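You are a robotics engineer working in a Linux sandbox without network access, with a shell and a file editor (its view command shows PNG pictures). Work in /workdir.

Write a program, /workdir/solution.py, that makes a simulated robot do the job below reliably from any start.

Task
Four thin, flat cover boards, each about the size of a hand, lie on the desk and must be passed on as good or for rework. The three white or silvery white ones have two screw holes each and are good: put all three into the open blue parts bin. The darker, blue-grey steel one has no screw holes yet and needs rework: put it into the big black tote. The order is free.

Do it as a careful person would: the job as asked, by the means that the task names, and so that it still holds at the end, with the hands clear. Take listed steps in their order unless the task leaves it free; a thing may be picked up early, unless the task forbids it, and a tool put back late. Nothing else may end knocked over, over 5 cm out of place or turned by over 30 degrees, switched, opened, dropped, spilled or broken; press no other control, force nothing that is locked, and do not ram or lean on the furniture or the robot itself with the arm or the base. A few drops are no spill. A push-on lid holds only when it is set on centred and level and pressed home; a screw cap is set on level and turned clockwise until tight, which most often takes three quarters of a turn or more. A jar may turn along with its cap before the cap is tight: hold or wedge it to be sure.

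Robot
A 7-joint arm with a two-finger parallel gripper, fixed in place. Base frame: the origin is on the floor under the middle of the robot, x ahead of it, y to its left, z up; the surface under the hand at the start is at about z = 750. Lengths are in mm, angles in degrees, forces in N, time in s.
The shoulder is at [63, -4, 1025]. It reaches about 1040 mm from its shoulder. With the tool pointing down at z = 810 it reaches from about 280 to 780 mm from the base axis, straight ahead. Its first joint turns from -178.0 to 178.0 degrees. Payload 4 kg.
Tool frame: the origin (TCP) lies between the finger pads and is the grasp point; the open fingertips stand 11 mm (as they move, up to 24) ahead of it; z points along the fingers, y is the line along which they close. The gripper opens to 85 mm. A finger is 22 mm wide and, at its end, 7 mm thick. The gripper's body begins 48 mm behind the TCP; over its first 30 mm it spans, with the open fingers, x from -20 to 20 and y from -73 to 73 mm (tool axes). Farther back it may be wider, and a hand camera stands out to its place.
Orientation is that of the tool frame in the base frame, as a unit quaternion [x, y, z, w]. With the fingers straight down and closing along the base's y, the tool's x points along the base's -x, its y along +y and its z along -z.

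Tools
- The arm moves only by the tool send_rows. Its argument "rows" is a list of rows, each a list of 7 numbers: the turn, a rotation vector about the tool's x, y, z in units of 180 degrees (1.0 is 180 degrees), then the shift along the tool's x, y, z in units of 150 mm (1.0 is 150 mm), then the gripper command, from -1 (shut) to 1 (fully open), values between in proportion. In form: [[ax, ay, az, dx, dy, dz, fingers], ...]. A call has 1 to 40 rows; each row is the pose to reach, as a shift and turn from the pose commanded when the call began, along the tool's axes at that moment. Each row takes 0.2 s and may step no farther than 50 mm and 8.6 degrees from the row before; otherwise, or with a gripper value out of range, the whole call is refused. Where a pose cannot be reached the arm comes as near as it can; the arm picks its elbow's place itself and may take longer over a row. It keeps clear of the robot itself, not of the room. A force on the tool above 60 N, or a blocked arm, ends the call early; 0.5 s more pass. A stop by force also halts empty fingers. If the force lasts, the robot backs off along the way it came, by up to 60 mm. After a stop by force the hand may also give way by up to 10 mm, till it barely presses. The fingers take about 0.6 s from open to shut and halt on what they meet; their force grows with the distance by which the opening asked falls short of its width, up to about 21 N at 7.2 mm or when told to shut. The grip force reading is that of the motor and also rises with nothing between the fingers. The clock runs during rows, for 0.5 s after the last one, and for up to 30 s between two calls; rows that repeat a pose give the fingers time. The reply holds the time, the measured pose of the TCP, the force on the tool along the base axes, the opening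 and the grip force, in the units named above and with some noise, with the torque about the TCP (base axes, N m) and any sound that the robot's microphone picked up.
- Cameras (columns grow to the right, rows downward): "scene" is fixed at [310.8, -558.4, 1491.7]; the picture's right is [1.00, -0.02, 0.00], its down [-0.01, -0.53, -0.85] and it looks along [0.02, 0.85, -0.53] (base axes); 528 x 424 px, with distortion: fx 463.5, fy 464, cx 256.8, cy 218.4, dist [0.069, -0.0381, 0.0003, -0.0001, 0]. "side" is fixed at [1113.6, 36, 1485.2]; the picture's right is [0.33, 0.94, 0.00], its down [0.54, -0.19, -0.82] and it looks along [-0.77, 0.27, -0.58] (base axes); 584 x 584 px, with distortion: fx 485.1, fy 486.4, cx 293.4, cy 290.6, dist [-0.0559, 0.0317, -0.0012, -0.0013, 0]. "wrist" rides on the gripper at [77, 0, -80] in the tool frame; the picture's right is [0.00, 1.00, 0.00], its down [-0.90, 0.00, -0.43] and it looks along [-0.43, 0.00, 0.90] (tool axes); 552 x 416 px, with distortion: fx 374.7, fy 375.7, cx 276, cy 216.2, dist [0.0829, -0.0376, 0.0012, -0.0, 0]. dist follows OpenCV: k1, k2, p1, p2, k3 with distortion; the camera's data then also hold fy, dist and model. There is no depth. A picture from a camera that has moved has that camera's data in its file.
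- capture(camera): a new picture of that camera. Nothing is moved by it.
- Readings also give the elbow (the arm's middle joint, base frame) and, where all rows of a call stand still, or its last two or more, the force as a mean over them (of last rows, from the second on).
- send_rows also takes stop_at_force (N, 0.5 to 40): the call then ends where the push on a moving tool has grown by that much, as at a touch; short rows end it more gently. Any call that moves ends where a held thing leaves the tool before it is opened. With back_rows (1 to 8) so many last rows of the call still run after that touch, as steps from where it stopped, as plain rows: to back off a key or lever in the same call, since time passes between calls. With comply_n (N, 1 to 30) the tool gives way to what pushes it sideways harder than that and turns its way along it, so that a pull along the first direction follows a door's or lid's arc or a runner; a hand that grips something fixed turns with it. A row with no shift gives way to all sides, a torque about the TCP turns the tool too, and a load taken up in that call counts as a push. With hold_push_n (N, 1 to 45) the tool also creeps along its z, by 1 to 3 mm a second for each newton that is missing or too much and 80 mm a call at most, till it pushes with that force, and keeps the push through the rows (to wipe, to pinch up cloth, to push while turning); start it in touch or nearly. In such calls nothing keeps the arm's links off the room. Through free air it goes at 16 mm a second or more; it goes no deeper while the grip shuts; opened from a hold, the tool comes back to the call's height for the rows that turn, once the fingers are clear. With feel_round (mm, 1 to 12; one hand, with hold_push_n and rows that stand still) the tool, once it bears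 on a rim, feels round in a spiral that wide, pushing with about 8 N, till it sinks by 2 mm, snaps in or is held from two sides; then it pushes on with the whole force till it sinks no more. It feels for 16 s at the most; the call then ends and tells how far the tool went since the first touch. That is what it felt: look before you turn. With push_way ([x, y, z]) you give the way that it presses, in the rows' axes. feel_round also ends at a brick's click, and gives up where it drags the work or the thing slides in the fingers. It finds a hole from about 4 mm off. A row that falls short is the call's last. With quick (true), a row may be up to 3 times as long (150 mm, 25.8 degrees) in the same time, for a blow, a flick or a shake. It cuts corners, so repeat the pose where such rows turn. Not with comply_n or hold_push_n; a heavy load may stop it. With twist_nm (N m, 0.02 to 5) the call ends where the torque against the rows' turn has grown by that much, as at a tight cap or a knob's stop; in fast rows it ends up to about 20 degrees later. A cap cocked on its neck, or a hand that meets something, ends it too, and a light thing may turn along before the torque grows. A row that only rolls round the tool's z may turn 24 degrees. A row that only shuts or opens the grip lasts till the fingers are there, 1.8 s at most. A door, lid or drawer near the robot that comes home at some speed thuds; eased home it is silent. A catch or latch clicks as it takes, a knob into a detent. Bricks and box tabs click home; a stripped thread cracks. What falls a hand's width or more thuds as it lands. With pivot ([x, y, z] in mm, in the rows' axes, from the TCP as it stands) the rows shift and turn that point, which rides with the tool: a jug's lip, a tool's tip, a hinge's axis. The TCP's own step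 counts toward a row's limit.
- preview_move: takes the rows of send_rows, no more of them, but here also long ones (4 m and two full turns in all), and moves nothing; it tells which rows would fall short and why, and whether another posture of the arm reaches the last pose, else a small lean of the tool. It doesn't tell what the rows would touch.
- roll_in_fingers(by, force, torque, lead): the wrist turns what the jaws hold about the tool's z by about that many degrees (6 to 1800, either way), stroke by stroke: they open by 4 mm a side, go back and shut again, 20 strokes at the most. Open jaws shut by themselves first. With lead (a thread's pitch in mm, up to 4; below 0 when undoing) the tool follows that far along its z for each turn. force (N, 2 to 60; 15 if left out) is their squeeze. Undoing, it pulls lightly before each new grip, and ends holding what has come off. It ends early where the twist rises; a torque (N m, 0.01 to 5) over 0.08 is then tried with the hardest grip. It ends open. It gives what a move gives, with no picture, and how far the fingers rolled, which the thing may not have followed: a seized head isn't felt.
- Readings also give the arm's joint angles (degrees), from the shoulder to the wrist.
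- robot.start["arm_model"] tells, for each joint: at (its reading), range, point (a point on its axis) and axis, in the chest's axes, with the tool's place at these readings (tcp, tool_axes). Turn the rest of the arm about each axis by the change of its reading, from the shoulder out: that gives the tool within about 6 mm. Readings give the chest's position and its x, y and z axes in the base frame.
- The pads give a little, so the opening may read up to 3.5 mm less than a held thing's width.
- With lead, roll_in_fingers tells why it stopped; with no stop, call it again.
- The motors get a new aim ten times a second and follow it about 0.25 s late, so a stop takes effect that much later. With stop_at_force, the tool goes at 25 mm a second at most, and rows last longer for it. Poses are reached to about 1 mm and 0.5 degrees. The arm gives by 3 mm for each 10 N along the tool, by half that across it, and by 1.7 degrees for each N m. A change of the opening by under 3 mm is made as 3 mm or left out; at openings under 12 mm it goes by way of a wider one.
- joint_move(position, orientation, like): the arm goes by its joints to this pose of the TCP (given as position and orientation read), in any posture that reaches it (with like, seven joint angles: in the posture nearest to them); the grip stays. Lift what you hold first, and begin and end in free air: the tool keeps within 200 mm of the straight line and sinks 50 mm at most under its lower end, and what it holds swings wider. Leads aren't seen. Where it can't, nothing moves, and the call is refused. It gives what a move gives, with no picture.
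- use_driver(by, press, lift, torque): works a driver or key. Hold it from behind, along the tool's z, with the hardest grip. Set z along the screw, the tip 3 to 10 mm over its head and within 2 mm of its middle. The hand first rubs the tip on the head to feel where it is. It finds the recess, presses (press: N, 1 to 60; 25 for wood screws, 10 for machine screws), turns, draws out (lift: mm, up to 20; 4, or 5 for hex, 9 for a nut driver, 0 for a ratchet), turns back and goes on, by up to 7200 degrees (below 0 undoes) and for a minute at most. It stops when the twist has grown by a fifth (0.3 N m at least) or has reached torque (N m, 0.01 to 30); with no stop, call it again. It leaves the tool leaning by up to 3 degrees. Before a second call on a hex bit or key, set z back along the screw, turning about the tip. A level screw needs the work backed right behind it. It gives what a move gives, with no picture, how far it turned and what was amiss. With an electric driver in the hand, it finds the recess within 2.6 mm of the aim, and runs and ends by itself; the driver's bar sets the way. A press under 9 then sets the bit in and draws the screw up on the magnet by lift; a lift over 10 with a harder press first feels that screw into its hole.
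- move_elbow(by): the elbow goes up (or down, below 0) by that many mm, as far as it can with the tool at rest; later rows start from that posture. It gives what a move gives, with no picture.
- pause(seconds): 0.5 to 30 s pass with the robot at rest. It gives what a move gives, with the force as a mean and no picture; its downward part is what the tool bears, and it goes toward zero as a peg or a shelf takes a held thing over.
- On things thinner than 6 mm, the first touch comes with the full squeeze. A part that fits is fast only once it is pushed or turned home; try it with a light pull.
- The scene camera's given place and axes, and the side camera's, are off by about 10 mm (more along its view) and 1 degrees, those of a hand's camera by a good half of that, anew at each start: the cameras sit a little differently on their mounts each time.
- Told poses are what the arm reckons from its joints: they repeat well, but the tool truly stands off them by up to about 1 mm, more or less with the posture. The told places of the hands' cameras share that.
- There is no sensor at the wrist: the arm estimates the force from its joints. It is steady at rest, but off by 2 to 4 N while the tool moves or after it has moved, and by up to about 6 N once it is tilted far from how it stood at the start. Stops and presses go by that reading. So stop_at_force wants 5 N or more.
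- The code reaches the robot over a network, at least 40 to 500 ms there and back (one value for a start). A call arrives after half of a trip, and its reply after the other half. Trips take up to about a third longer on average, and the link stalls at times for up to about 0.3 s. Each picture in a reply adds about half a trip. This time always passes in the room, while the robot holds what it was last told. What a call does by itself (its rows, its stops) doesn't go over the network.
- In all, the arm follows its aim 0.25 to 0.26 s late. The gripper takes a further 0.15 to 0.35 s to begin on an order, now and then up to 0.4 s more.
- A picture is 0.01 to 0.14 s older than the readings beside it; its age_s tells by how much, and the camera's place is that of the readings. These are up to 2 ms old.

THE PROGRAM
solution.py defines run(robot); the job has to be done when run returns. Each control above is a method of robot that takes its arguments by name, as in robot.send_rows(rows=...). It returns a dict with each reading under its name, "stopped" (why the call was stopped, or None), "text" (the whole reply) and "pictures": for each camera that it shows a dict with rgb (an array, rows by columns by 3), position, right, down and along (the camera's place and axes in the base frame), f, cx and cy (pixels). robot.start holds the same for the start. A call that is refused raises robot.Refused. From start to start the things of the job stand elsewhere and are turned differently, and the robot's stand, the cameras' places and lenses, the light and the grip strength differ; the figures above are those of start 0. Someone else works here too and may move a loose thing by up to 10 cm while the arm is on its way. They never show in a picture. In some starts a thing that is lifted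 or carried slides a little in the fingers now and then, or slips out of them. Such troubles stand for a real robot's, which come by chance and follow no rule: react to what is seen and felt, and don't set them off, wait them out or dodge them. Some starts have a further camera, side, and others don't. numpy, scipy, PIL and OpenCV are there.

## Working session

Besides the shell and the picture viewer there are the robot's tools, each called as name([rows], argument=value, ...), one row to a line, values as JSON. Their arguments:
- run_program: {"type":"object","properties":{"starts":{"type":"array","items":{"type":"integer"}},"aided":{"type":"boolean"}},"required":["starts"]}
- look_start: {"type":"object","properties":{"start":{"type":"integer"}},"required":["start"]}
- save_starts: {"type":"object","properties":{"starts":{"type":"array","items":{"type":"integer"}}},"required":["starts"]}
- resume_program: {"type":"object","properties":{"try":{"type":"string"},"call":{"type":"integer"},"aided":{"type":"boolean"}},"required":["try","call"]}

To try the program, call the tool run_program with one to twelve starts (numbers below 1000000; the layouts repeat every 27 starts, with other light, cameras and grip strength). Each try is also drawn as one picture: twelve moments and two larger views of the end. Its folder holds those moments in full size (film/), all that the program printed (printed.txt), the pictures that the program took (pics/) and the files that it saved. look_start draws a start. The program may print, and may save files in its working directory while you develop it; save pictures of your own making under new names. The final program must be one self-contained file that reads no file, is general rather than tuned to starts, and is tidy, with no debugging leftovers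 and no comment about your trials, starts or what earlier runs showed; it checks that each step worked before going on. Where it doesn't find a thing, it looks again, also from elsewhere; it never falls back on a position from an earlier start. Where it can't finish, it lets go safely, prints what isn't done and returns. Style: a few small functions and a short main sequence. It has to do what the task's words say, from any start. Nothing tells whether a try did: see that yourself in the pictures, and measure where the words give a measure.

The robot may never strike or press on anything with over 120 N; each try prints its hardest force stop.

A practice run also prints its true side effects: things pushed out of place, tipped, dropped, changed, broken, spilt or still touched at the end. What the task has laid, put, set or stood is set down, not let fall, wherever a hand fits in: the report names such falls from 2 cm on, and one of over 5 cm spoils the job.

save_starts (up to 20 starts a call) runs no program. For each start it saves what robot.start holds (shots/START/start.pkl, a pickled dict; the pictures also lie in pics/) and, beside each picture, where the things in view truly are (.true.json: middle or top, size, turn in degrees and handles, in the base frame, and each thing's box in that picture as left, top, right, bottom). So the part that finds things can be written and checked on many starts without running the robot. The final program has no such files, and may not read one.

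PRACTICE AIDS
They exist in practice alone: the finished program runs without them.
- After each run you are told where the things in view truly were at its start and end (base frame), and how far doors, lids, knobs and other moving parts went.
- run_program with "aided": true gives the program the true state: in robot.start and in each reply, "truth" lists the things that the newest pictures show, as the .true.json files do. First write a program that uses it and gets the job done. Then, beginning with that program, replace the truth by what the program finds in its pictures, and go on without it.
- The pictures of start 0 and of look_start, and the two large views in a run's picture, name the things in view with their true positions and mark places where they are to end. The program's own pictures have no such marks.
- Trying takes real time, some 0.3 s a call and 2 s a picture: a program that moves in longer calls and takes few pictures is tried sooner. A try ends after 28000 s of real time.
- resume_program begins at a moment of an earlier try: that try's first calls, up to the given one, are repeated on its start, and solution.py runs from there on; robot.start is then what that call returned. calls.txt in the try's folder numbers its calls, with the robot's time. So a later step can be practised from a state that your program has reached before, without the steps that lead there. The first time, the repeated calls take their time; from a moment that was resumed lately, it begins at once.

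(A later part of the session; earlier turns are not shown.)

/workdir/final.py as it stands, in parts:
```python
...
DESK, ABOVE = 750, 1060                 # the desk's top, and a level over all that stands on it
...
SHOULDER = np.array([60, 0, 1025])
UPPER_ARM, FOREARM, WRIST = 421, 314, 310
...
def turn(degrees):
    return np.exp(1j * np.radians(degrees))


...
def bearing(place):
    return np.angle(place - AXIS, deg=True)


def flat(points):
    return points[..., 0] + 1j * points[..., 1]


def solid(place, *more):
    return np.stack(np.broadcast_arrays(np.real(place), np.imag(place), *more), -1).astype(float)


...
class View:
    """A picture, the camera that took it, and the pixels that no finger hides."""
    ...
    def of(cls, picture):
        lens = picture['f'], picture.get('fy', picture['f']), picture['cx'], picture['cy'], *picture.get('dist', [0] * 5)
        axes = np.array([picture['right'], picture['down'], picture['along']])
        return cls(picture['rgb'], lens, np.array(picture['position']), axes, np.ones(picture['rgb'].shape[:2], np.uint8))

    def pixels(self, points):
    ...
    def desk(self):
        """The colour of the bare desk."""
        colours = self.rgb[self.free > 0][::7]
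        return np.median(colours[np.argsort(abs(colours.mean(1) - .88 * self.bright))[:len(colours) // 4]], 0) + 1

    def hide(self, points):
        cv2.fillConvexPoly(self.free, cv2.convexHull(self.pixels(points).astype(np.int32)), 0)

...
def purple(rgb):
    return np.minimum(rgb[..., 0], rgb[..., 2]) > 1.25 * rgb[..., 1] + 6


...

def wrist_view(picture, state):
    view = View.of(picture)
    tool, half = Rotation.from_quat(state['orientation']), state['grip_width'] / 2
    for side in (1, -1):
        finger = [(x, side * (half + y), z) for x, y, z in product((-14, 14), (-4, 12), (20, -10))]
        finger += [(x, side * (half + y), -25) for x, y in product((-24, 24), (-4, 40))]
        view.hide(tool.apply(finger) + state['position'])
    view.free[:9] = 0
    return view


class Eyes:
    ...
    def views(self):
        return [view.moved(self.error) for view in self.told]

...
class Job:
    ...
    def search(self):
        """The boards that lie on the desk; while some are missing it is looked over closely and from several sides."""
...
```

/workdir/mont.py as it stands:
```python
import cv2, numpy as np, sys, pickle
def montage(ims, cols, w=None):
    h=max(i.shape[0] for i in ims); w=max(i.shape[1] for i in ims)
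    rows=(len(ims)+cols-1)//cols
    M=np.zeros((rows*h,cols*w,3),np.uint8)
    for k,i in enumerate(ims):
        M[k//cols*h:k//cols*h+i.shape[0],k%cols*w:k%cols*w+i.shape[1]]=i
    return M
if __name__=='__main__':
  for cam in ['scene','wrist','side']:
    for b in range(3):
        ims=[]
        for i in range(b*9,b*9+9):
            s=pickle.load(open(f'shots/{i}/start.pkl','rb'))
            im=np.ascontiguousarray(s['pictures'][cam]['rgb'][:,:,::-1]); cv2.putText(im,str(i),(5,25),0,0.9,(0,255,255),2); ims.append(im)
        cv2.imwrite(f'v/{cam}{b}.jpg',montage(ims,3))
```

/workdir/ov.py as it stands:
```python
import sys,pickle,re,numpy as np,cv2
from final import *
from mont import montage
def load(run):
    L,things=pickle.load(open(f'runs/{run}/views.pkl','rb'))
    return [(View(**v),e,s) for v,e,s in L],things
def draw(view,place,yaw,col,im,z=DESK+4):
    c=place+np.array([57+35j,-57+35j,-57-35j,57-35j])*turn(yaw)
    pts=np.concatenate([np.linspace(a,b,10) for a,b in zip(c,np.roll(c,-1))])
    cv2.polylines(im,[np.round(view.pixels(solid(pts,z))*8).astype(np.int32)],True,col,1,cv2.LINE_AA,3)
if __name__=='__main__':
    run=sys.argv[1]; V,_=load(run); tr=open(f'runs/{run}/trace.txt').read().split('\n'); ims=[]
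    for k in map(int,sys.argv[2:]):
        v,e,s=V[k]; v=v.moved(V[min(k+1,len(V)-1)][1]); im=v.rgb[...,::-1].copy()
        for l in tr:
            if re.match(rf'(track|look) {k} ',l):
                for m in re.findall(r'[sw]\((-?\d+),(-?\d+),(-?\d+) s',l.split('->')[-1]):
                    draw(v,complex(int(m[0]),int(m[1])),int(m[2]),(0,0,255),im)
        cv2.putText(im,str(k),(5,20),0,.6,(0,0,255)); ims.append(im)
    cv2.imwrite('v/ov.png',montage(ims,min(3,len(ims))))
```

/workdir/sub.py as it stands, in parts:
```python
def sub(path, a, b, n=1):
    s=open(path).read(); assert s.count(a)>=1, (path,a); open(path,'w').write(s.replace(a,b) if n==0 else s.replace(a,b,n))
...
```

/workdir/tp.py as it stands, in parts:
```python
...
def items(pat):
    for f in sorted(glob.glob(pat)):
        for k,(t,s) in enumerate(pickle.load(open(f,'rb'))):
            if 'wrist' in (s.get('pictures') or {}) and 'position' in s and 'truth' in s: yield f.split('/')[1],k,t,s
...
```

View /workdir/v/ov1.png

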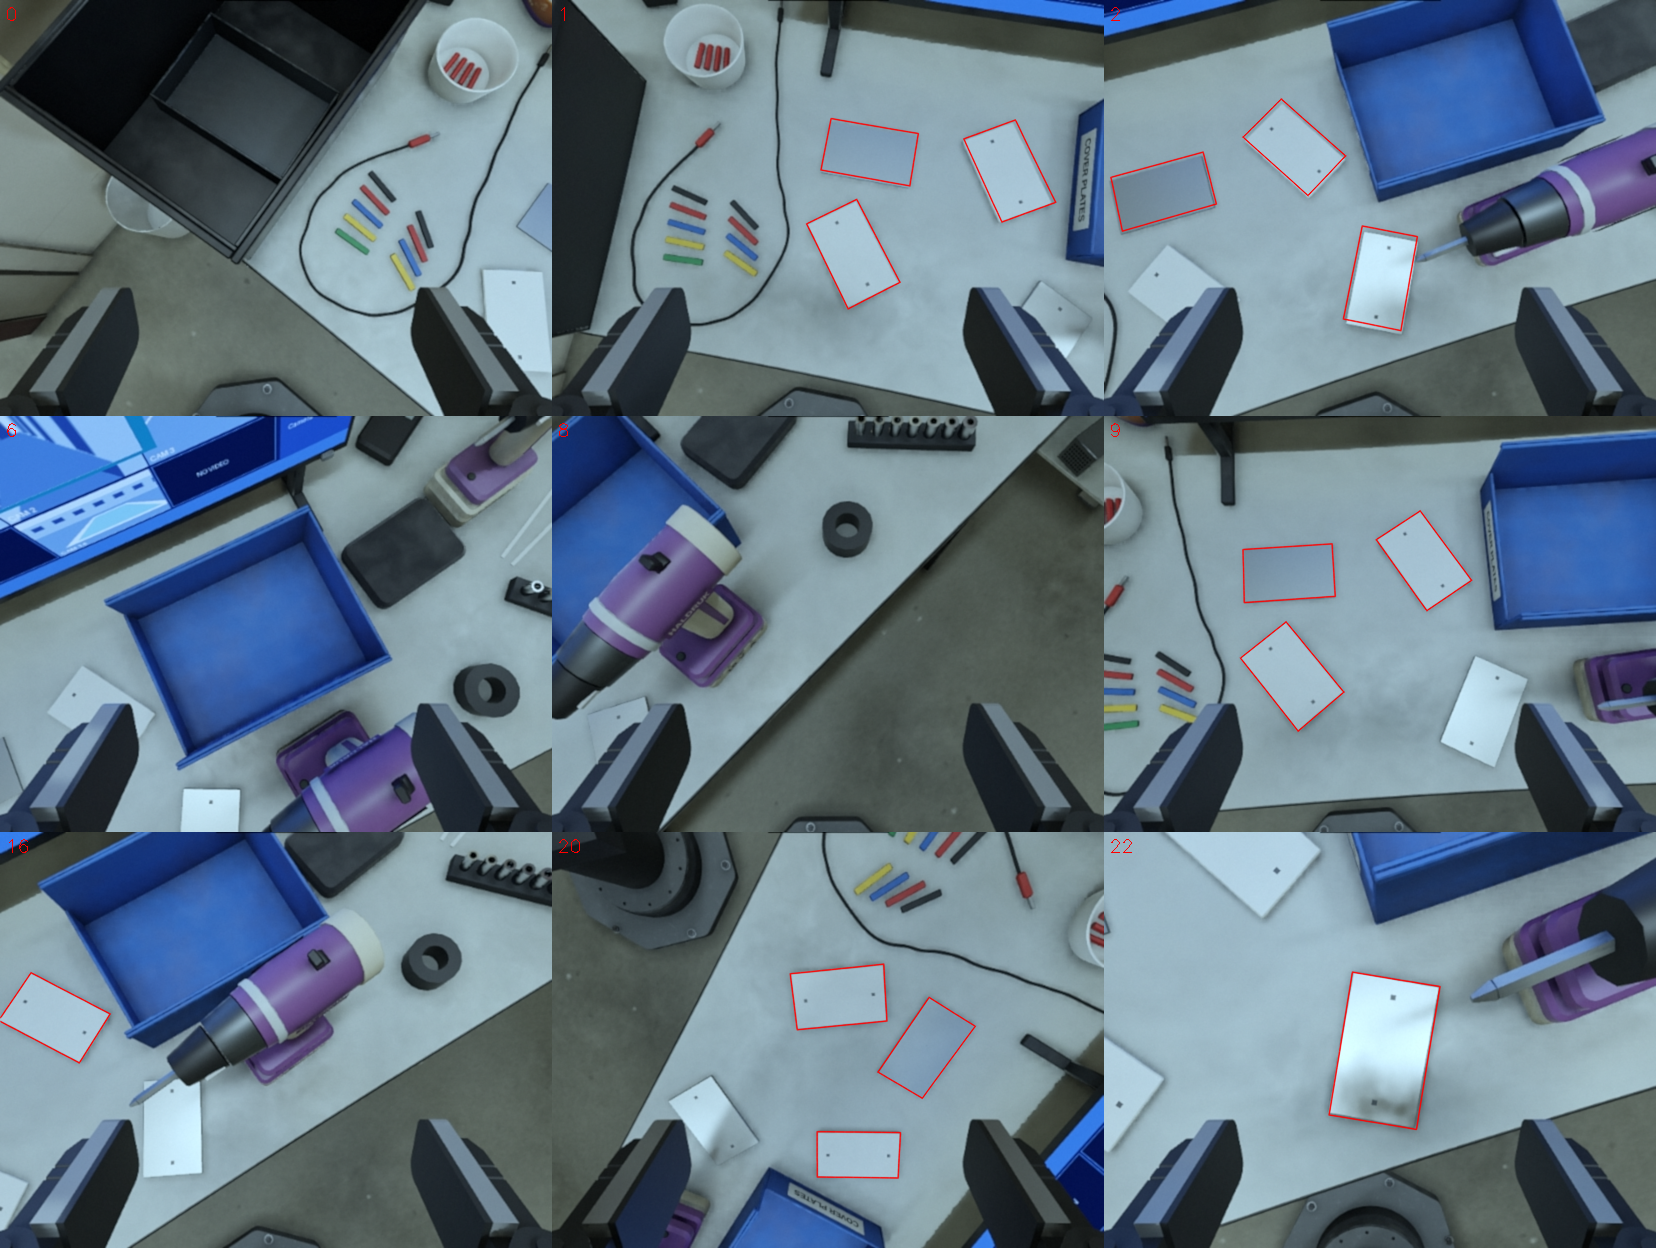

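View /workdir/v/ov2.png

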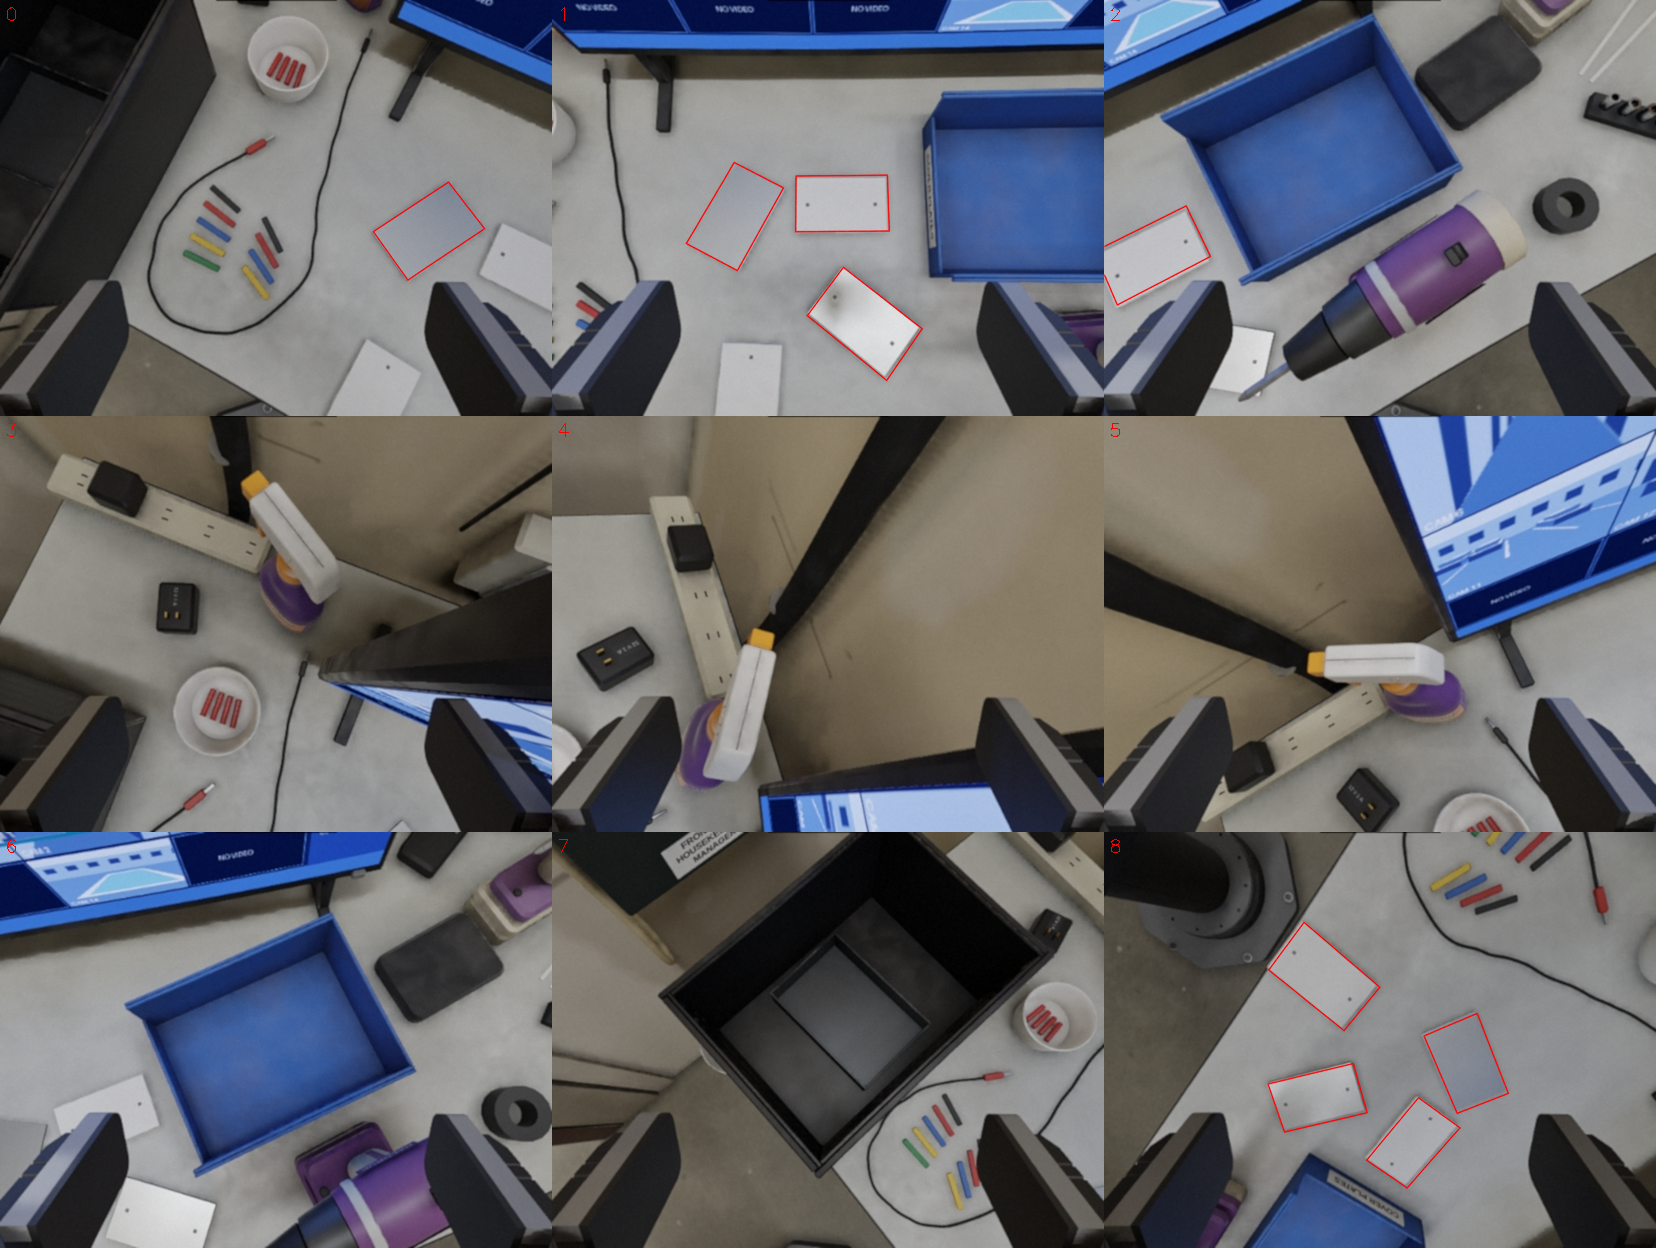

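```bash
cd /workdir; cat > d1.py <<'E'
import sys,glob,pickle,numpy as np,cv2
from final import *
from ov import load
from mont import montage
ims=[]
for run,ks in (('025_start2010',(2,8,16)),('025_start2011',(2,6,3))):
    V,_=load(run)
    for k in ks:
        v=V[k][0]; im=v.rgb[...,::-1].copy(); print(run,k,v.desk,v.bright)
        m=purple(v.rgb.astype(np.float32)); im[m]=(0,255,0); ims.append(im)
cv2.imwrite('v/ov.png',montage(ims,3))
E
python d1.py; grep -h "locate drill" runs/02[1-5]*/trace.txt | awk '{print $NF}' | tr -d ']' | sort -n | tr '\n' ' '; ls runs | wc -l; ls runs/*/views.pkl | wc -l; ls shots | wc -l; cat layout.py | head -40
```

```text
025_start2010 2 [145. 170. 180.] 185.0
025_start2010 8 [140. 163. 171.] 167.0
025_start2010 16 [149. 174. 183.] 186.0
025_start2011 2 [157. 157. 155.] 167.0
025_start2011 6 [154. 154. 152.] 166.0
025_start2011 3 [142. 139. 131.] 150.0
0.17 0.19 0.19 0.19 0.19 0.19 0.19 0.20 0.20 0.20 0.20 0.21 0.21 0.21 0.22 0.22 0.22 0.22 0.22 0.23 0.25 0.25 0.25 0.26 0.26 0.27 0.28 0.28 0.28 0.28 0.29 0.29 0.29 0.31 0.31 0.32 0.32 0.32 0.33 0.33 0.34 0.34 0.34 0.34 0.35 0.35 0.35 0.35 0.36 0.36 0.36 0.36 0.37 0.37 0.37 0.37 0.37 0.38 0.38 0.38 0.38 0.39 0.39 0.39 0.40 0.40 0.40 0.40 0.41 0.41 0.41 0.42 0.42 0.42 0.42 0.42 0.43 0.43 0.43 0.43 0.43 0.43 0.43 0.43 0.44 0.44 0.44 0.44 0.44 0.45 0.45 0.45 0.45 0.45 0.45 0.45 0.45 0.45 0.45 0.45 0.46 0.47 0.47 0.47 0.47 0.47 0.47 0.48 0.48 0.48 0.48 0.48 0.48 0.48 0.48 0.48 0.49 0.49 0.49 0.49 0.49 0.49 0.49 0.49 0.49 0.50 0.50 0.50 0.50 0.50 0.50 0.50 0.51 0.51 0.51 0.53 0.54 0.54 0.56 89
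55
40
import pickle, json, glob, numpy as np, cv2
from mont import montage
def things(i):
    th={}
    for f in glob.glob(f'shots/{i}/pics/*.true.json'):
        for t in json.load(open(f))['things']:
            th[(t['name'],tuple(t['centre']))]=t
    return list(th.values())
def rot(a): a=np.radians(a); return np.array([[np.cos(a),-np.sin(a)],[np.sin(a),np.cos(a)]])
if __name__=='__main__':
  ims=[]; names=set()
  for i in range(27):
    T=things(i); b=[t for t in T if t['name']=='cover plates bin'][0]
    R=rot(b['yaw']+180); o=np.array(b['centre'][:2])
    D=lambda p:(np.array(p[:2])-o)@R
    s=f"{i:2d} base {D([60,0]).round()}"
    im=np.full((330,420,3),255,np.uint8)
    P=lambda q:(int(330-q[1]*0.33),int(70-q[0]*0.33))
    for t in T:
        if t['name'] not in names and 'plate' not in t['name']: names.add(t['name']); print('  *',t['name'],D(t['centre']).round(),t['centre'][2],t.get('size'),t.get('yaw',0)-b['yaw']-180)
        if t['name'] in('black storage tote','purple cordless drill') : s+=f" {t['name'][:5]} {D(t['centre']).round()} {(t['yaw']-b['yaw'])%180:.0f}"
        if 'size' in t:
            c=D(t['centre']); r=rot(t['yaw']-b['yaw']-180); q=[P(c+r@(np.array(t['size'][:2])*k/2)) for k in np.array([[1,1],[1,-1],[-1,-1],[-1,1]])]
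            cv2.polylines(im,[np.array(q)],True,(255,0,0) if 'steel' in t['name'] else (0,0,0))
    cv2.circle(im,P(D([60,0])),5,(0,0,255)); cv2.putText(im,str(i),(5,20),0,.6,(0,0,255))
    cv2.line(im,P((-285,900)),P((-285,-300)),(0,128,0)); cv2.line(im,P((-128-8,190)),P((-128-8,-60)),(255,0,255),2)
    ims.append(im); print(s)
  cv2.imwrite('v/lay.png',montage(ims[:16],4)); cv2.imwrite('v/lay2.png',montage(ims[16:],4))
```

View /workdir/v/ov.png

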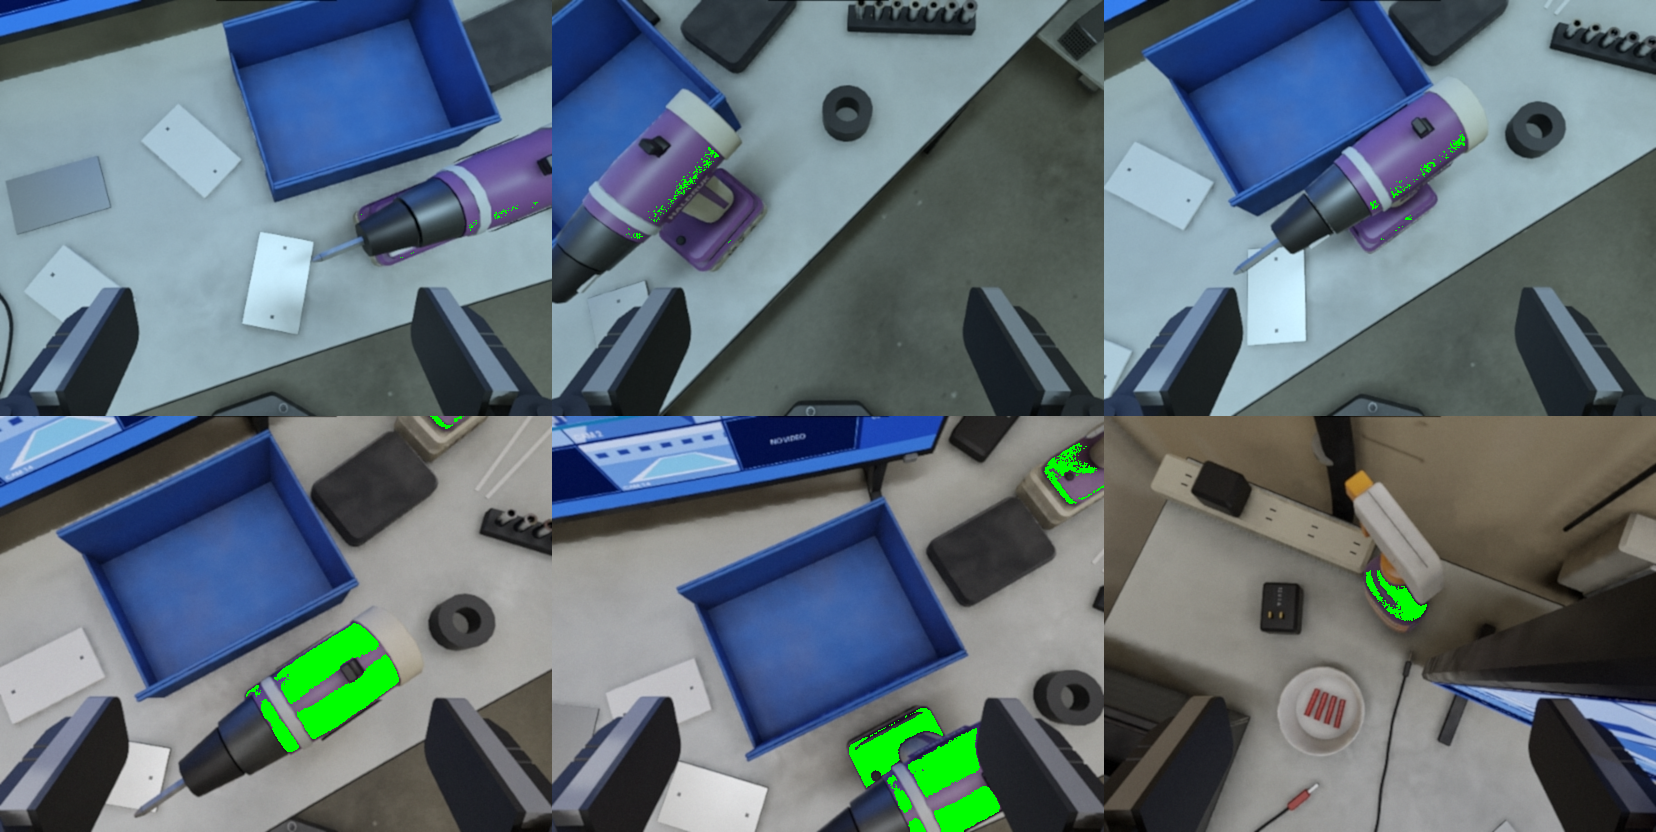

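```bash
cd /workdir; python layout.py | cut -c1-150; cat shots/0/pics/000_scene.true.json | head -c 1500; ls shots | tr '\n' ' '
```

```text
  * black storage tote [-124.  795.] 835.0 [336.0, 252.0, 170.0] -177.0
  * purple cordless drill chuck [-177.   64.] 943.0 None -45.0
  * purple cordless drill direction switch [-167.  -44.] 975.0 None -45.0
  * purple cordless drill trigger [-170.   -4.] 901.0 None -45.0
  * camera monitor [168. 155.] 1000.0 [724.0, 155.0, 500.0] -90.0
  * purple cordless drill [-168.  -21.] 883.0 [66.0, 135.0, 175.0] -175.0
 0 base [-582.  308.] black [-124.  795.] 3 purpl [-168.  -21.] 5
  * heat shrink sleeve [-172.  513.] 752.0 [48.0, 8.0, 4.0] -114.0
  * black test lead [-102.  547.] 752.0 None -45.0
 1 base [-632.  257.] black [-124.  795.] 3
 2 base [-682.  308.] black [-125.  795.] 3 purpl [-170.  -21.] 5
 3 base [-683.  257.] black [-126.  795.] 3 purpl [-170.  -21.] 5
 4 base [-683.  257.] black [-126.  795.] 3
 5 base [-583.  257.] black [-125.  795.] 3
 6 base [-683.  257.] black [-126.  795.] 3
 7 base [-682.  308.] black [-124.  795.] 3
 8 base [-632.  257.] black [-124.  795.] 3
  * drill battery pack [-170.  -18.] 772.0 [74.0, 107.0, 45.0] -175.0
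 9 base [-633.  308.] black [-125.  795.] 3 purpl [-170.  -21.] 5
10 base [-633.  207.] black [-126.  795.] 3
11 base [-632.  257.] black [-124.  795.] 3 purpl [-169.  -22.] 5
12 base [-682.  308.] black [-124.  795.] 3
13 base [-615.  250.] black [-125.  795.] 3
14 base [-682.  207.] black [-124.  795.] 3
15 base [-632.  257.] black [-124.  795.] 3
16 base [-632.  257.] black [-124.  795.] 3
17 base [-683.  257.] black [-126.  795.] 3 purpl [-170.  -21.] 5
18 base [-632.  257.] black [-74. 800.] 179 purpl [-169.  -22.] 5
19 base [-632.  257.] black [-124.  795.] 3
20 base [-583.  307.] black [-125.  794.] 3 purpl [-169.  -22.] 5
21 base [-583.  307.] black [-125.  794.] 3
22 base [-682.  207.] black [-124.  795.] 3 purpl [-169.  -22.] 5
23 base [-682.  207.] black [-124.  795.] 3
24 base [-682.  308.] black [-125.  795.] 3 purpl [-170.  -21.] 5
25 base [-632.  257.] black [-124.  795.] 3 purpl [-169.  -22.] 5
  * telephone one key [-172.  992.] 1085.0 None -45.0
  * telephone four key [-172.  992.] 1059.0 None -45.0
26 base [-582.  308.] black [-124.  795.] 3
{"time_s": 0.0, "things": [{"name": "blank cover plate", "centre": [281.0, 260.0, 752.0], "size": [70.0, 114.0, 5.0], "yaw": 72.0, "tilt": 0, "foot_top_z": [750.0, 755.0], "box": [203, 279, 258, 309]}, {"name": "cover plates bin", "centre": [689.0, 194.0, 795.0], "size": [190.0, 250.0, 90.0], "yaw": -135.0, "tilt": 0, "foot_top_z": [750.0, 840.0], "box": [343, 240, 502, 372]}, {"name": "steel blank plate", "centre": [381.0, 467.0, 751.0], "size": [114.0, 70.0, 3.0], "yaw": -134.0, "tilt": 0, "foot_top_z": [750.0, 753.0], "box": [246, 227, 293, 256]}, {"name": "black storage tote", "centre": [39.0, 668.0, 835.0], "size": [336.0, 252.0, 170.0], "yaw": -132.0, "tilt": 0, "foot_top_z": [750.0, 920.0], "box": [119, 125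, 221, 241]}, {"name": "blank cover plate", "centre": [506.0, 375.0, 752.0], "size": [70.0, 114.0, 5.0], "yaw": 166.0, "tilt": 0, "foot_top_z": [750.0, 755.0], "box": [304, 246, 336, 279]}, {"name": "blank cover plate", "centre": [408.0, 175.0, 752.0], "size": [70.0, 114.0, 5.0], "yaw": -112.0, "tilt": 0, "foot_top_z": [750.0, 755.0], "box": [258, 302, 318, 338]}, {"name": "purple cordless drill chuck", "centre": [519.0, 114.0, 943.0], "moves": "turns", "axis": [-0.77, 0.64, 0.0], "pivot": [532.0, 104.0, 943.0], "now": -0.0, "shut_open": [0.0, 360.0], "box": [328, 256, 368, 281]}, {"name": "purple cordless drill direction switch", "centre": [602.0, 45.0, 975.0], "handles": [[601.0, 46.0, 980.0]], "moves": "turns", "axis": [-0.64, -0.77, 0.0], "pivot": [604.0, 43.0, 90 1 10 11 12 13 14 15 16 17 18 19 2 20 21 22 23 24 25 26 27 28 29 3 30 31 32 33 34 35 36 37 38 39 4 5 6 7 8 9 
```

```bash
cd /workdir; cat > d2.py <<'E'
import sys,glob,pickle,numpy as np,cv2,os
from final import *
from ov import load
from mont import montage
np.set_printoptions(precision=2,suppress=True,linewidth=200)
for f in sorted(glob.glob('runs/*/views.pkl')):
    run=f.split('/')[1]
    try: V,th=load(run)
    except Exception as e: print(run,'x'); continue
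    if not th or len(V)<8: continue
    sc=f'runs/{run}/pics/000_scene.png'
    rgb=cv2.imread(sc)[...,::-1]
    v=View(rgb,None,None,None,np.ones(rgb.shape[:2],np.uint8))
    d=np.array([x[0].desk for x in V[:3]])
    print(run, 'wrist',np.median(d,0), (d/d[:,1:2])[:,[0,2]].ravel(),'scene',v.desk, (v.desk/v.desk[1])[[0,2]])
E
python d2.py
```

```text
014_start7 wrist [155. 156. 153.] [0.99 0.98 1.   1.   0.99 0.99] scene [149. 143. 137.] [1.04 0.96]
014_start8 wrist [169.  166.5 164. ] [1.02 0.99 1.02 0.98 1.02 1.  ] scene [166. 161. 153.] [1.03 0.95]
015_start21 wrist [178. 180. 180.] [0.99 0.98 0.99 0.98 0.99 1.  ] scene [159. 148. 134.] [1.07 0.91]
015_start7 wrist [155. 156. 153.] [0.99 0.98 0.99 0.99 0.99 0.99] scene [149. 143. 137.] [1.04 0.96]
015_start8 wrist [169. 166. 163.] [1.02 0.98 1.02 0.98 1.02 1.  ] scene [166. 161. 153.] [1.03 0.95]
016_start110 wrist [158. 157. 153.] [1.01 0.97 1.01 0.98 1.01 0.97] scene [146. 142. 130.] [1.03 0.92]
016_start111 wrist [159. 160. 157.] [1.   0.99 0.99 0.98 1.   0.99] scene [146. 145. 147.] [1.01 1.01]
016_start121 wrist [187. 167. 155.] [1.13 0.92 1.12 0.93 1.12 0.93] scene [152. 149. 148.] [1.02 0.99]
016_start123 wrist [156. 151. 143.] [1.03 0.95 1.04 0.95 1.04 0.96] scene [154. 153. 156.] [1.01 1.02]
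016_start125 wrist [158. 151. 146.] [1.05 0.95 1.05 0.97 1.04 0.97] scene [155. 138. 120.] [1.12 0.87]
016_start134 wrist [160. 166. 164.] [0.97 0.98 0.97 0.98 0.96 1.01] scene [168. 162. 157.] [1.04 0.97]
019_start135 wrist [157. 157. 158.] [1.01 0.99 1.01 0.98 1.   1.01] scene [140. 133. 122.] [1.05 0.92]
019_start136 wrist [148. 150. 145.] [0.98 0.96 0.99 0.97 0.99 0.98] scene [149. 144. 141.] [1.03 0.98]
019_start139 wrist [150. 150. 146.] [1.   0.97 1.   0.99 0.99 0.99] scene [157. 149. 140.] [1.05 0.94]
019_start140 wrist [141. 143. 143.] [0.99 0.98 0.99 1.   0.98 1.01] scene [134. 133. 130.] [1.01 0.98]
019_start141 wrist [147. 151. 148.] [0.99 0.96 0.98 0.98 0.97 0.98] scene [158. 146. 132.] [1.08 0.9 ]
019_start144 wrist [159. 162. 160.] [0.98 0.99 0.98 0.99 0.98 1.  ] scene [148. 143. 136.] [1.03 0.95]
019_start146 wrist [173. 173. 170.] [1.   0.98 0.99 0.98 1.   0.98] scene [160. 154. 140.] [1.04 0.91]
019_start147 wrist [153. 162. 163.] [0.95 1.   0.94 1.01 0.95 1.01] scene [174. 168. 167.] [1.04 0.99]
020_start135 wrist [172. 173. 173.] [1.   0.98 1.01 0.98 0.99 1.01] scene [140. 133. 122.] [1.05 0.92]
020_start139 wrist [150. 150. 146.] [1.   0.97 1.   0.99 0.99 0.99] scene [157. 149. 140.] [1.05 0.94]
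020_start140 wrist [141.  143.  142.5] [0.99 0.98 0.99 1.   0.98 1.01] scene [134. 133. 130.] [1.01 0.98]
020_start141 wrist [147. 151. 149.] [0.99 0.96 0.97 0.98 0.97 0.99] scene [158. 146. 132.] [1.08 0.9 ]
020_start144 wrist [153. 156. 154.] [0.98 0.99 0.98 0.99 0.98 1.  ] scene [148. 143. 136.] [1.03 0.95]
021_start141 wrist [148. 151. 149.] [0.99 0.96 0.97 0.98 0.98 0.99] scene [158. 146. 132.] [1.08 0.9 ]
021_start280 wrist [154. 153. 151.] [1.05 0.92 1.01 0.98 1.01 0.99] scene [145. 139. 133.] [1.04 0.96]
021_start284 wrist [153. 156. 154.] [0.99 0.97 0.99 0.99 0.98 0.99] scene [140. 140. 137.] [1.   0.98]
021_start286 wrist [144. 151. 150.] [0.96 0.99 0.96 0.99 0.95 0.99] scene [147. 142. 139.] [1.04 0.98]
021_start288 wrist [172. 174. 172.] [0.99 0.97 0.99 0.99 0.99 0.99] scene [160. 147. 135.] [1.09 0.92]
021_start289 wrist [149. 144. 138.] [1.03 0.96 1.03 0.96 1.03 0.97] scene [146. 145. 142.] [1.01 0.98]
022_start280 wrist [154. 153. 151.] [1.04 0.92 1.01 0.98 1.01 0.99] scene [145. 139. 133.] [1.04 0.96]
022_start290 wrist [153. 152. 146.] [1.01 0.96 1.01 0.96 1.01 0.96] scene [164. 159. 147.] [1.03 0.92]
022_start292 wrist [166. 166. 161.] [1.   0.97 1.   0.98 1.   0.97] scene [153. 148. 144.] [1.03 0.97]
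022_start293 wrist [150. 151. 143.] [0.99 0.95 0.99 0.95 0.99 0.95] scene [160. 152. 139.] [1.05 0.91]
022_start294 wrist [159. 153. 148.] [1.04 0.97 1.04 0.96 1.04 0.97] scene [154. 147. 143.] [1.05 0.97]
022_start295 wrist [168. 171. 172.] [1.02 0.94 0.98 1.01 0.98 1.02] scene [156. 148. 136.] [1.05 0.92]
023_start1000 wrist [160. 160. 154.] [1.   0.95 1.   0.96 1.   0.97] scene [151. 146. 139.] [1.03 0.95]
023_start1001 wrist [156.5 156.  151. ] [1.01 0.97 1.   0.97 1.01 0.97] scene [163. 159. 154.] [1.03 0.97]
023_start1002 wrist [162. 160. 155.] [1.04 0.93 1.01 0.97 1.01 0.98] scene [168. 164. 156.] [1.02 0.95]
023_start1003 wrist [162. 161. 158.] [1.01 0.98 1.01 0.99 1.01 0.98] scene [159. 151. 141.] [1.05 0.93]
023_start1004 wrist [150. 151. 145.] [0.99 0.96 0.99 0.97 0.98 0.99] scene [148. 142. 132.] [1.04 0.93]
023_start1005 wrist [174. 172. 170.] [1.01 0.99 1.01 0.99 1.01 0.99] scene [143. 143. 134.] [1.   0.94]
023_start1006 wrist [143. 146. 142.] [0.99 0.96 0.98 0.97 0.98 0.97] scene [165. 156. 149.] [1.06 0.96]
023_start293 wrist [150. 151. 143.] [0.99 0.95 0.99 0.95 0.99 0.95] scene [160. 152. 139.] [1.05 0.91]
025_start2005 wrist [121. 133. 134.] [0.96 0.93 0.91 1.01 0.91 1.01] scene [149. 145. 138.] [1.03 0.95]
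025_start2006 wrist [155. 150. 145.] [1.04 0.95 1.04 0.96 1.03 0.97] scene [194. 184. 176.] [1.05 0.96]
025_start2007 wrist [150. 145. 138.] [1.03 0.95 1.03 0.95 1.02 0.96] scene [146. 142. 134.] [1.03 0.94]
025_start2008 wrist [138. 135. 131.] [1.08 0.89 1.02 0.97 1.02 0.97] scene [140. 144. 138.] [0.97 0.96]
025_start2009 wrist [169. 164. 157.] [1.04 0.95 1.03 0.96 1.03 0.96] scene [163. 162. 165.] [1.01 1.02]
025_start2010 wrist [145. 170. 180.] [0.85 1.05 0.85 1.05 0.85 1.06] scene [157. 154. 150.] [1.02 0.97]
025_start2011 wrist [157. 157. 155.] [1.   0.98 1.   0.99 1.   0.99] scene [146. 139. 127.] [1.05 0.91]
025_start2012 wrist [145. 149. 150.] [1.01 0.94 0.97 1.01 0.98 1.01] scene [140. 137. 135.] [1.02 0.99]
025_start2013 wrist [131. 130. 126.] [1.05 0.92 1.01 0.97 1.   0.98] scene [146. 147. 143.] [0.99 0.97]
025_start2014 wrist [154. 154. 153.] [1.04 0.94 1.   0.99 0.99 1.01] scene [175. 160. 145.] [1.09 0.91]
```

```bash
cd /workdir; python - <<'E'
import cv2,glob,numpy as np
from mont import montage
ims=[]
for f in sorted(glob.glob('runs/025*/pics/000_scene.png'))+sorted(glob.glob('runs/023*/pics/000_scene.png'))[:2]:
    im=cv2.imread(f); im=cv2.resize(im,None,fx=.8,fy=.8); cv2.putText(im,f.split('/')[1],(5,20),0,.6,(0,0,255)); ims.append(im)
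cv2.imwrite('v/sc.png',montage(ims,4))
E
```

```text
(no output)
```

View /workdir/v/sc.png

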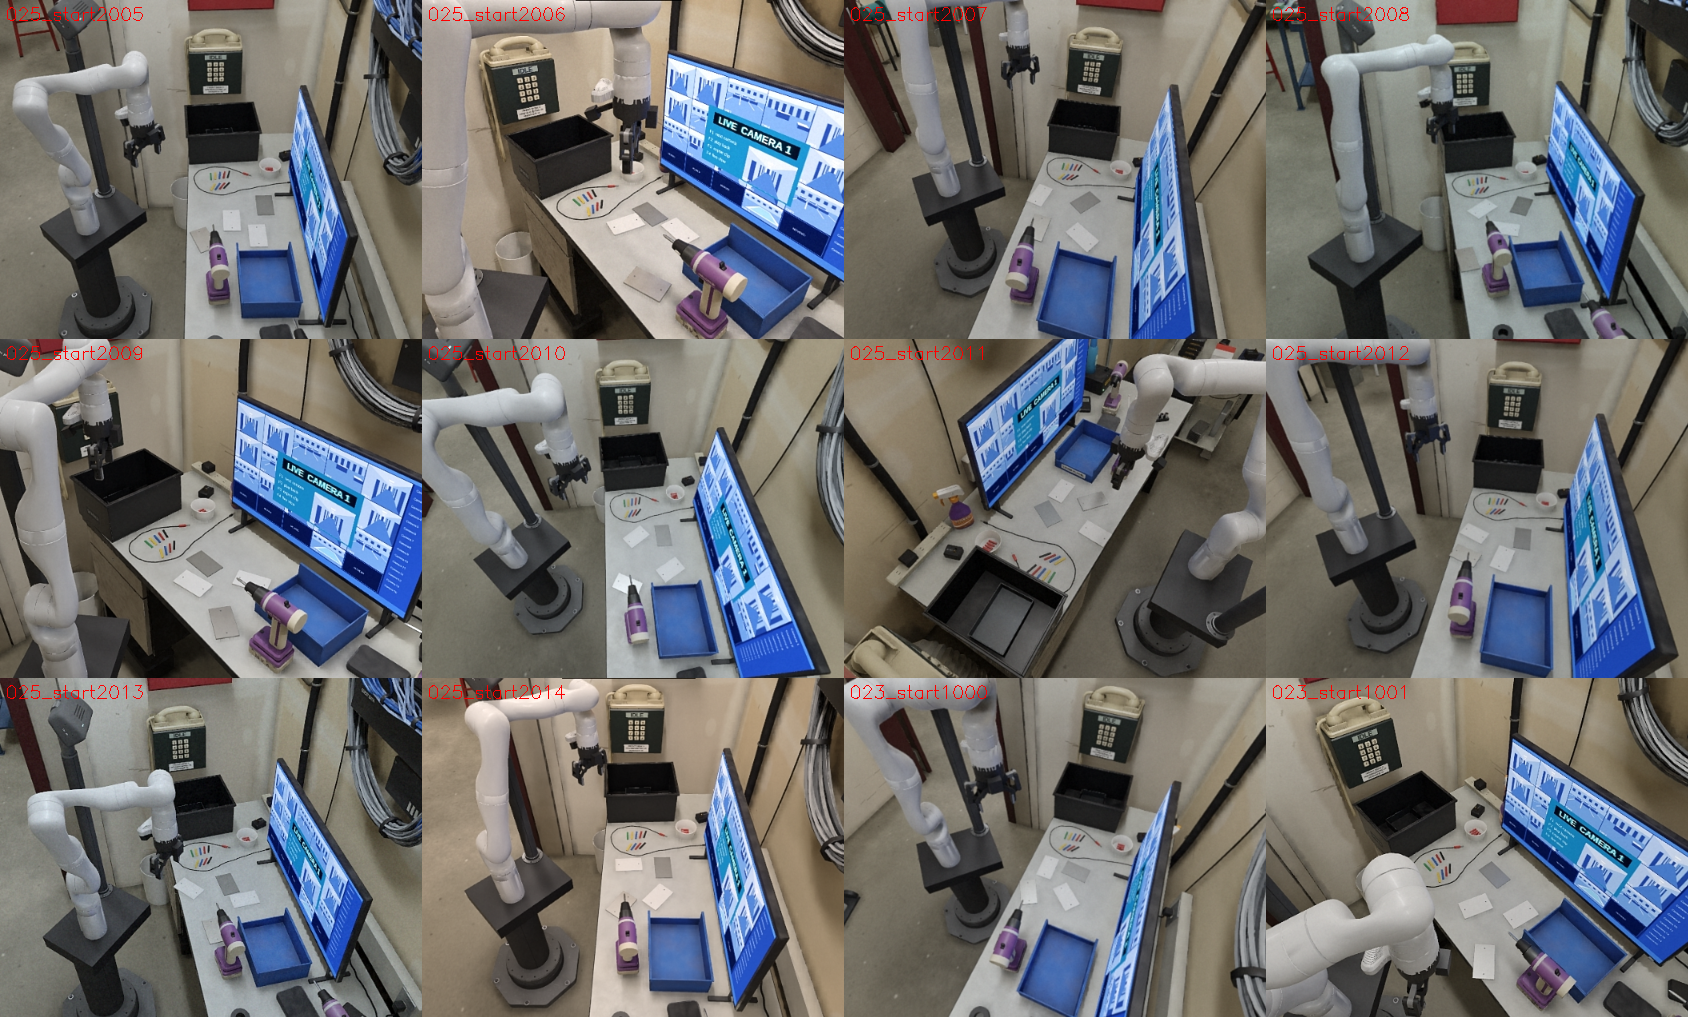

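```bash
cd /workdir; cp final.py keep_v25.py; cat runs/025_start2011/pics/000_scene.json; echo; head -12 runs/025_start2011/calls.txt | cut -c1-250; ls runs/025_start2011/pics | head -14; python - <<'E'
import pickle
s=pickle.load(open('shots/0/start.pkl','rb')); print({k:v for k,v in s.items() if k not in('pictures','arm_model','text')})
L,_=pickle.load(open('runs/025_start2011/views.pkl','rb')); print({k:v for k,v in L[0][2].items() if k not in('pictures','arm_model','text')})
E
nproc; cat sub.py build.sh
```

```text
{"position": [270.0, 704.4, 1829.9], "right": [-0.847, -0.5316, 0.0], "down": [-0.4388, 0.6992, -0.5645], "along": [0.3001, -0.4781, -0.8254], "f": 397.2, "cx": 256.8, "cy": 218.4, "fy": 397.6, "dist": [0.069, -0.0381, 0.0003, -0.0001, 0], "model": "radial", "age_s": 0.096}
1 1.3 s send_rows
2 9.5 s joint_move
3 15.1 s send_rows
4 15.4 s capture
5 21.0 s send_rows
6 21.3 s capture
7 25.1 s send_rows
8 25.5 s capture
9 29.4 s send_rows
10 29.7 s capture
11 37.9 s send_rows
12 38.2 s capture
000_scene.json
000_scene.png
000_side.json
000_side.png
000_wrist.json
000_wrist.png
006_scene.json
006_scene.png
009_wrist.json
009_wrist.png
011_wrist.json
011_wrist.png
014_wrist.json
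014_wrist.png
{'stopped': None, 'clock': 0.0, 'position': [377.4, 264.6, 1147.8], 'orientation': [0.0, 1.0, 0.0, 0.0], 'force': [0.0, 0.0, 0.0], 'moment': [0.0, 0.0, 0.0], 'grip_width': 85.2, 'gripper_force': 0.1, 'joint angles': [37.0, 13.8, -3.6, 71.9, 0.9, 94.3, 139.5], 'elbow': [143.0, 56.0, 1432.9], 'chest position': [0.2, -0.1, 1025.0], 'chest axes': [[1.0, 0.0, 0.0], [0.0, 1.0, 0.0], [0.0, 0.0, 1.0]]}
{'stopped': None, 'clock': 21.0, 'position': [507.3, 233.1, 1108.9], 'orientation': [0.927, 0.228, 0.29, -0.074], 'force': [-0.8, 1.7, 0.7], 'moment': [-0.11, -0.07, -0.2], 'grip_width': 85.0, 'gripper_force': 0.1, 'joint angles': [30.2, 3.2, 3.5, 101.9, -1.6, 40.1, 1.8], 'elbow': [83.0, 7.2, 1445.0], "joints allow a turn about the tool's z of": [180.0, -170.0], 'chest position': [0.2, 0.2, 1024.9], 'chest axes': [[1.0, 0.0, 0.0], [0.0, 1.0, 0.0], [0.0, 0.0, 1.0]]}
2
def sub(path, a, b, n=1):
    s=open(path).read(); assert s.count(a)>=1, (path,a); open(path,'w').write(s.replace(a,b) if n==0 else s.replace(a,b,n))
H,B,C,D,J,Z='src/a_head.py','src/b_see.py','src/c_arm.py','src/d_plan.py','src/e_job.py','src/z_dev.py'
#!/bin/bash
cd /workdir; cat src/a_head.py src/b_see.py src/c_arm.py src/d_plan.py src/e_job.py > final.py
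if [ "$1" = final ]; then cp final.py solution.py; else cat final.py src/z_dev.py > solution.py; fi
python -c "import solution" && wc -l final.py
```

```bash
cd /workdir; cat > p1.py <<'E'
from sub import *
sub(B,'''    def hide(self, points):''','''    def balanced(self, white):
        """The same view in a light in which that colour is a light grey."""
        return replace(self, rgb=self.rgb * np.float32(158 / white))

    def hide(self, points):''')
sub(B,'''    return np.minimum(rgb[..., 0], rgb[..., 2]) > 1.25 * rgb[..., 1] + 6''','''    return np.minimum(rgb[..., 0], rgb[..., 2]) > 1.1 * rgb[..., 1] + 5''')
sub(B,'''def wrist_view(picture, state):''','''def fixed_view(picture, state):
    """The fixed camera's view, without the pixels that the arm hides."""
    view, tcp = View.of(picture), np.array(state['position'])
    joints = [SHOULDER - [0, 0, 250], SHOULDER, state['elbow'], tcp - Rotation.from_quat(state['orientation']).apply([0, 0, WRIST]), tcp]
    ball = 75 * np.vstack([np.eye(3), -np.eye(3), .58 * np.array(list(product((1, -1), repeat=3)))])
    for start, end in zip(joints, joints[1:]):
        view.hide(np.vstack([start + ball, end + ball]))
    return view.balanced(view.desk)


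def wrist_view(picture, state):''')
E
python p1.py; ./build.sh
cat > d3.py <<'E'
import sys,glob,pickle,json,numpy as np,cv2,os
import final
from final import *
from ov import load
from mont import montage
np.set_printoptions(precision=2,suppress=True,linewidth=200)
def get(run):
    V,th=load(run)
    fs=sorted(glob.glob(f'runs/{run}/pics/*_scene.png'))
    f=fs[1] if len(fs)>1 else fs[0]
    pic=json.load(open(f[:-4]+'.json')); pic['rgb']=cv2.imread(f)[...,::-1].copy()
    return V,th,pic
def state_before(run):
    import re
    pos=None
    for l in open(f'runs/{run}/trace.txt'):
        if l.startswith('look'): break
        m=re.search(r'-> \[([-\d. ]+)\]',l)
        if m: last,pos=pos,np.array(m.group(1).split(),float)
    p=last
    w=p+[0,0,310]-SHOULDER; d=norm(w); a=np.arcsin(w[2]/d)+np.arccos((421**2+d*d-314**2)/(2*421*d))
    return dict(position=p,orientation=[0,1,0,0],elbow=SHOULDER+421*solid(turn(bearing(flat(p)))*np.cos(a),np.sin(a)))
def truth(th):
    b,t=th['bin'][0],th['tote'][0]; y=th['bin'][1]
    if ((t-b)*turn(-y)).real<0: y+=180
    return dict(bin=b,tote=t,drill=b+(-22+169j)*turn(y))
if __name__=='__main__':
  ims=[]
  for run in ['025_start2011','025_start2010','025_start2005','025_start2006','025_start2009','023_start1001']:
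    V,th,pic=get(run); v=fixed_view(pic,state_before(run)); im=v.rgb.clip(0,255).astype(np.uint8)[...,::-1].copy()
    im[purple(v.rgb)]=(0,255,0); im[v.free==0]//=2
    T=truth(th)
    for k in T: cv2.circle(im,tuple(int(x) for x in v.pixels(solid(T[k],DESK))),3,(0,0,255),-1)
    ims.append(im)
  for run in ['025_start2011','025_start2010','016_start121']:
    V,th=load(run); w=np.median([x[0].desk for x in V[:3]],0); v=V[2][0].balanced(w); im=v.rgb.clip(0,255).astype(np.uint8)[...,::-1].copy()
    im[purple(v.rgb)]=(0,255,0); ims.append(im)
  cv2.imwrite('v/ov.png',montage(ims,3))
E
python d3.py
```

```text
1023 final.py
```

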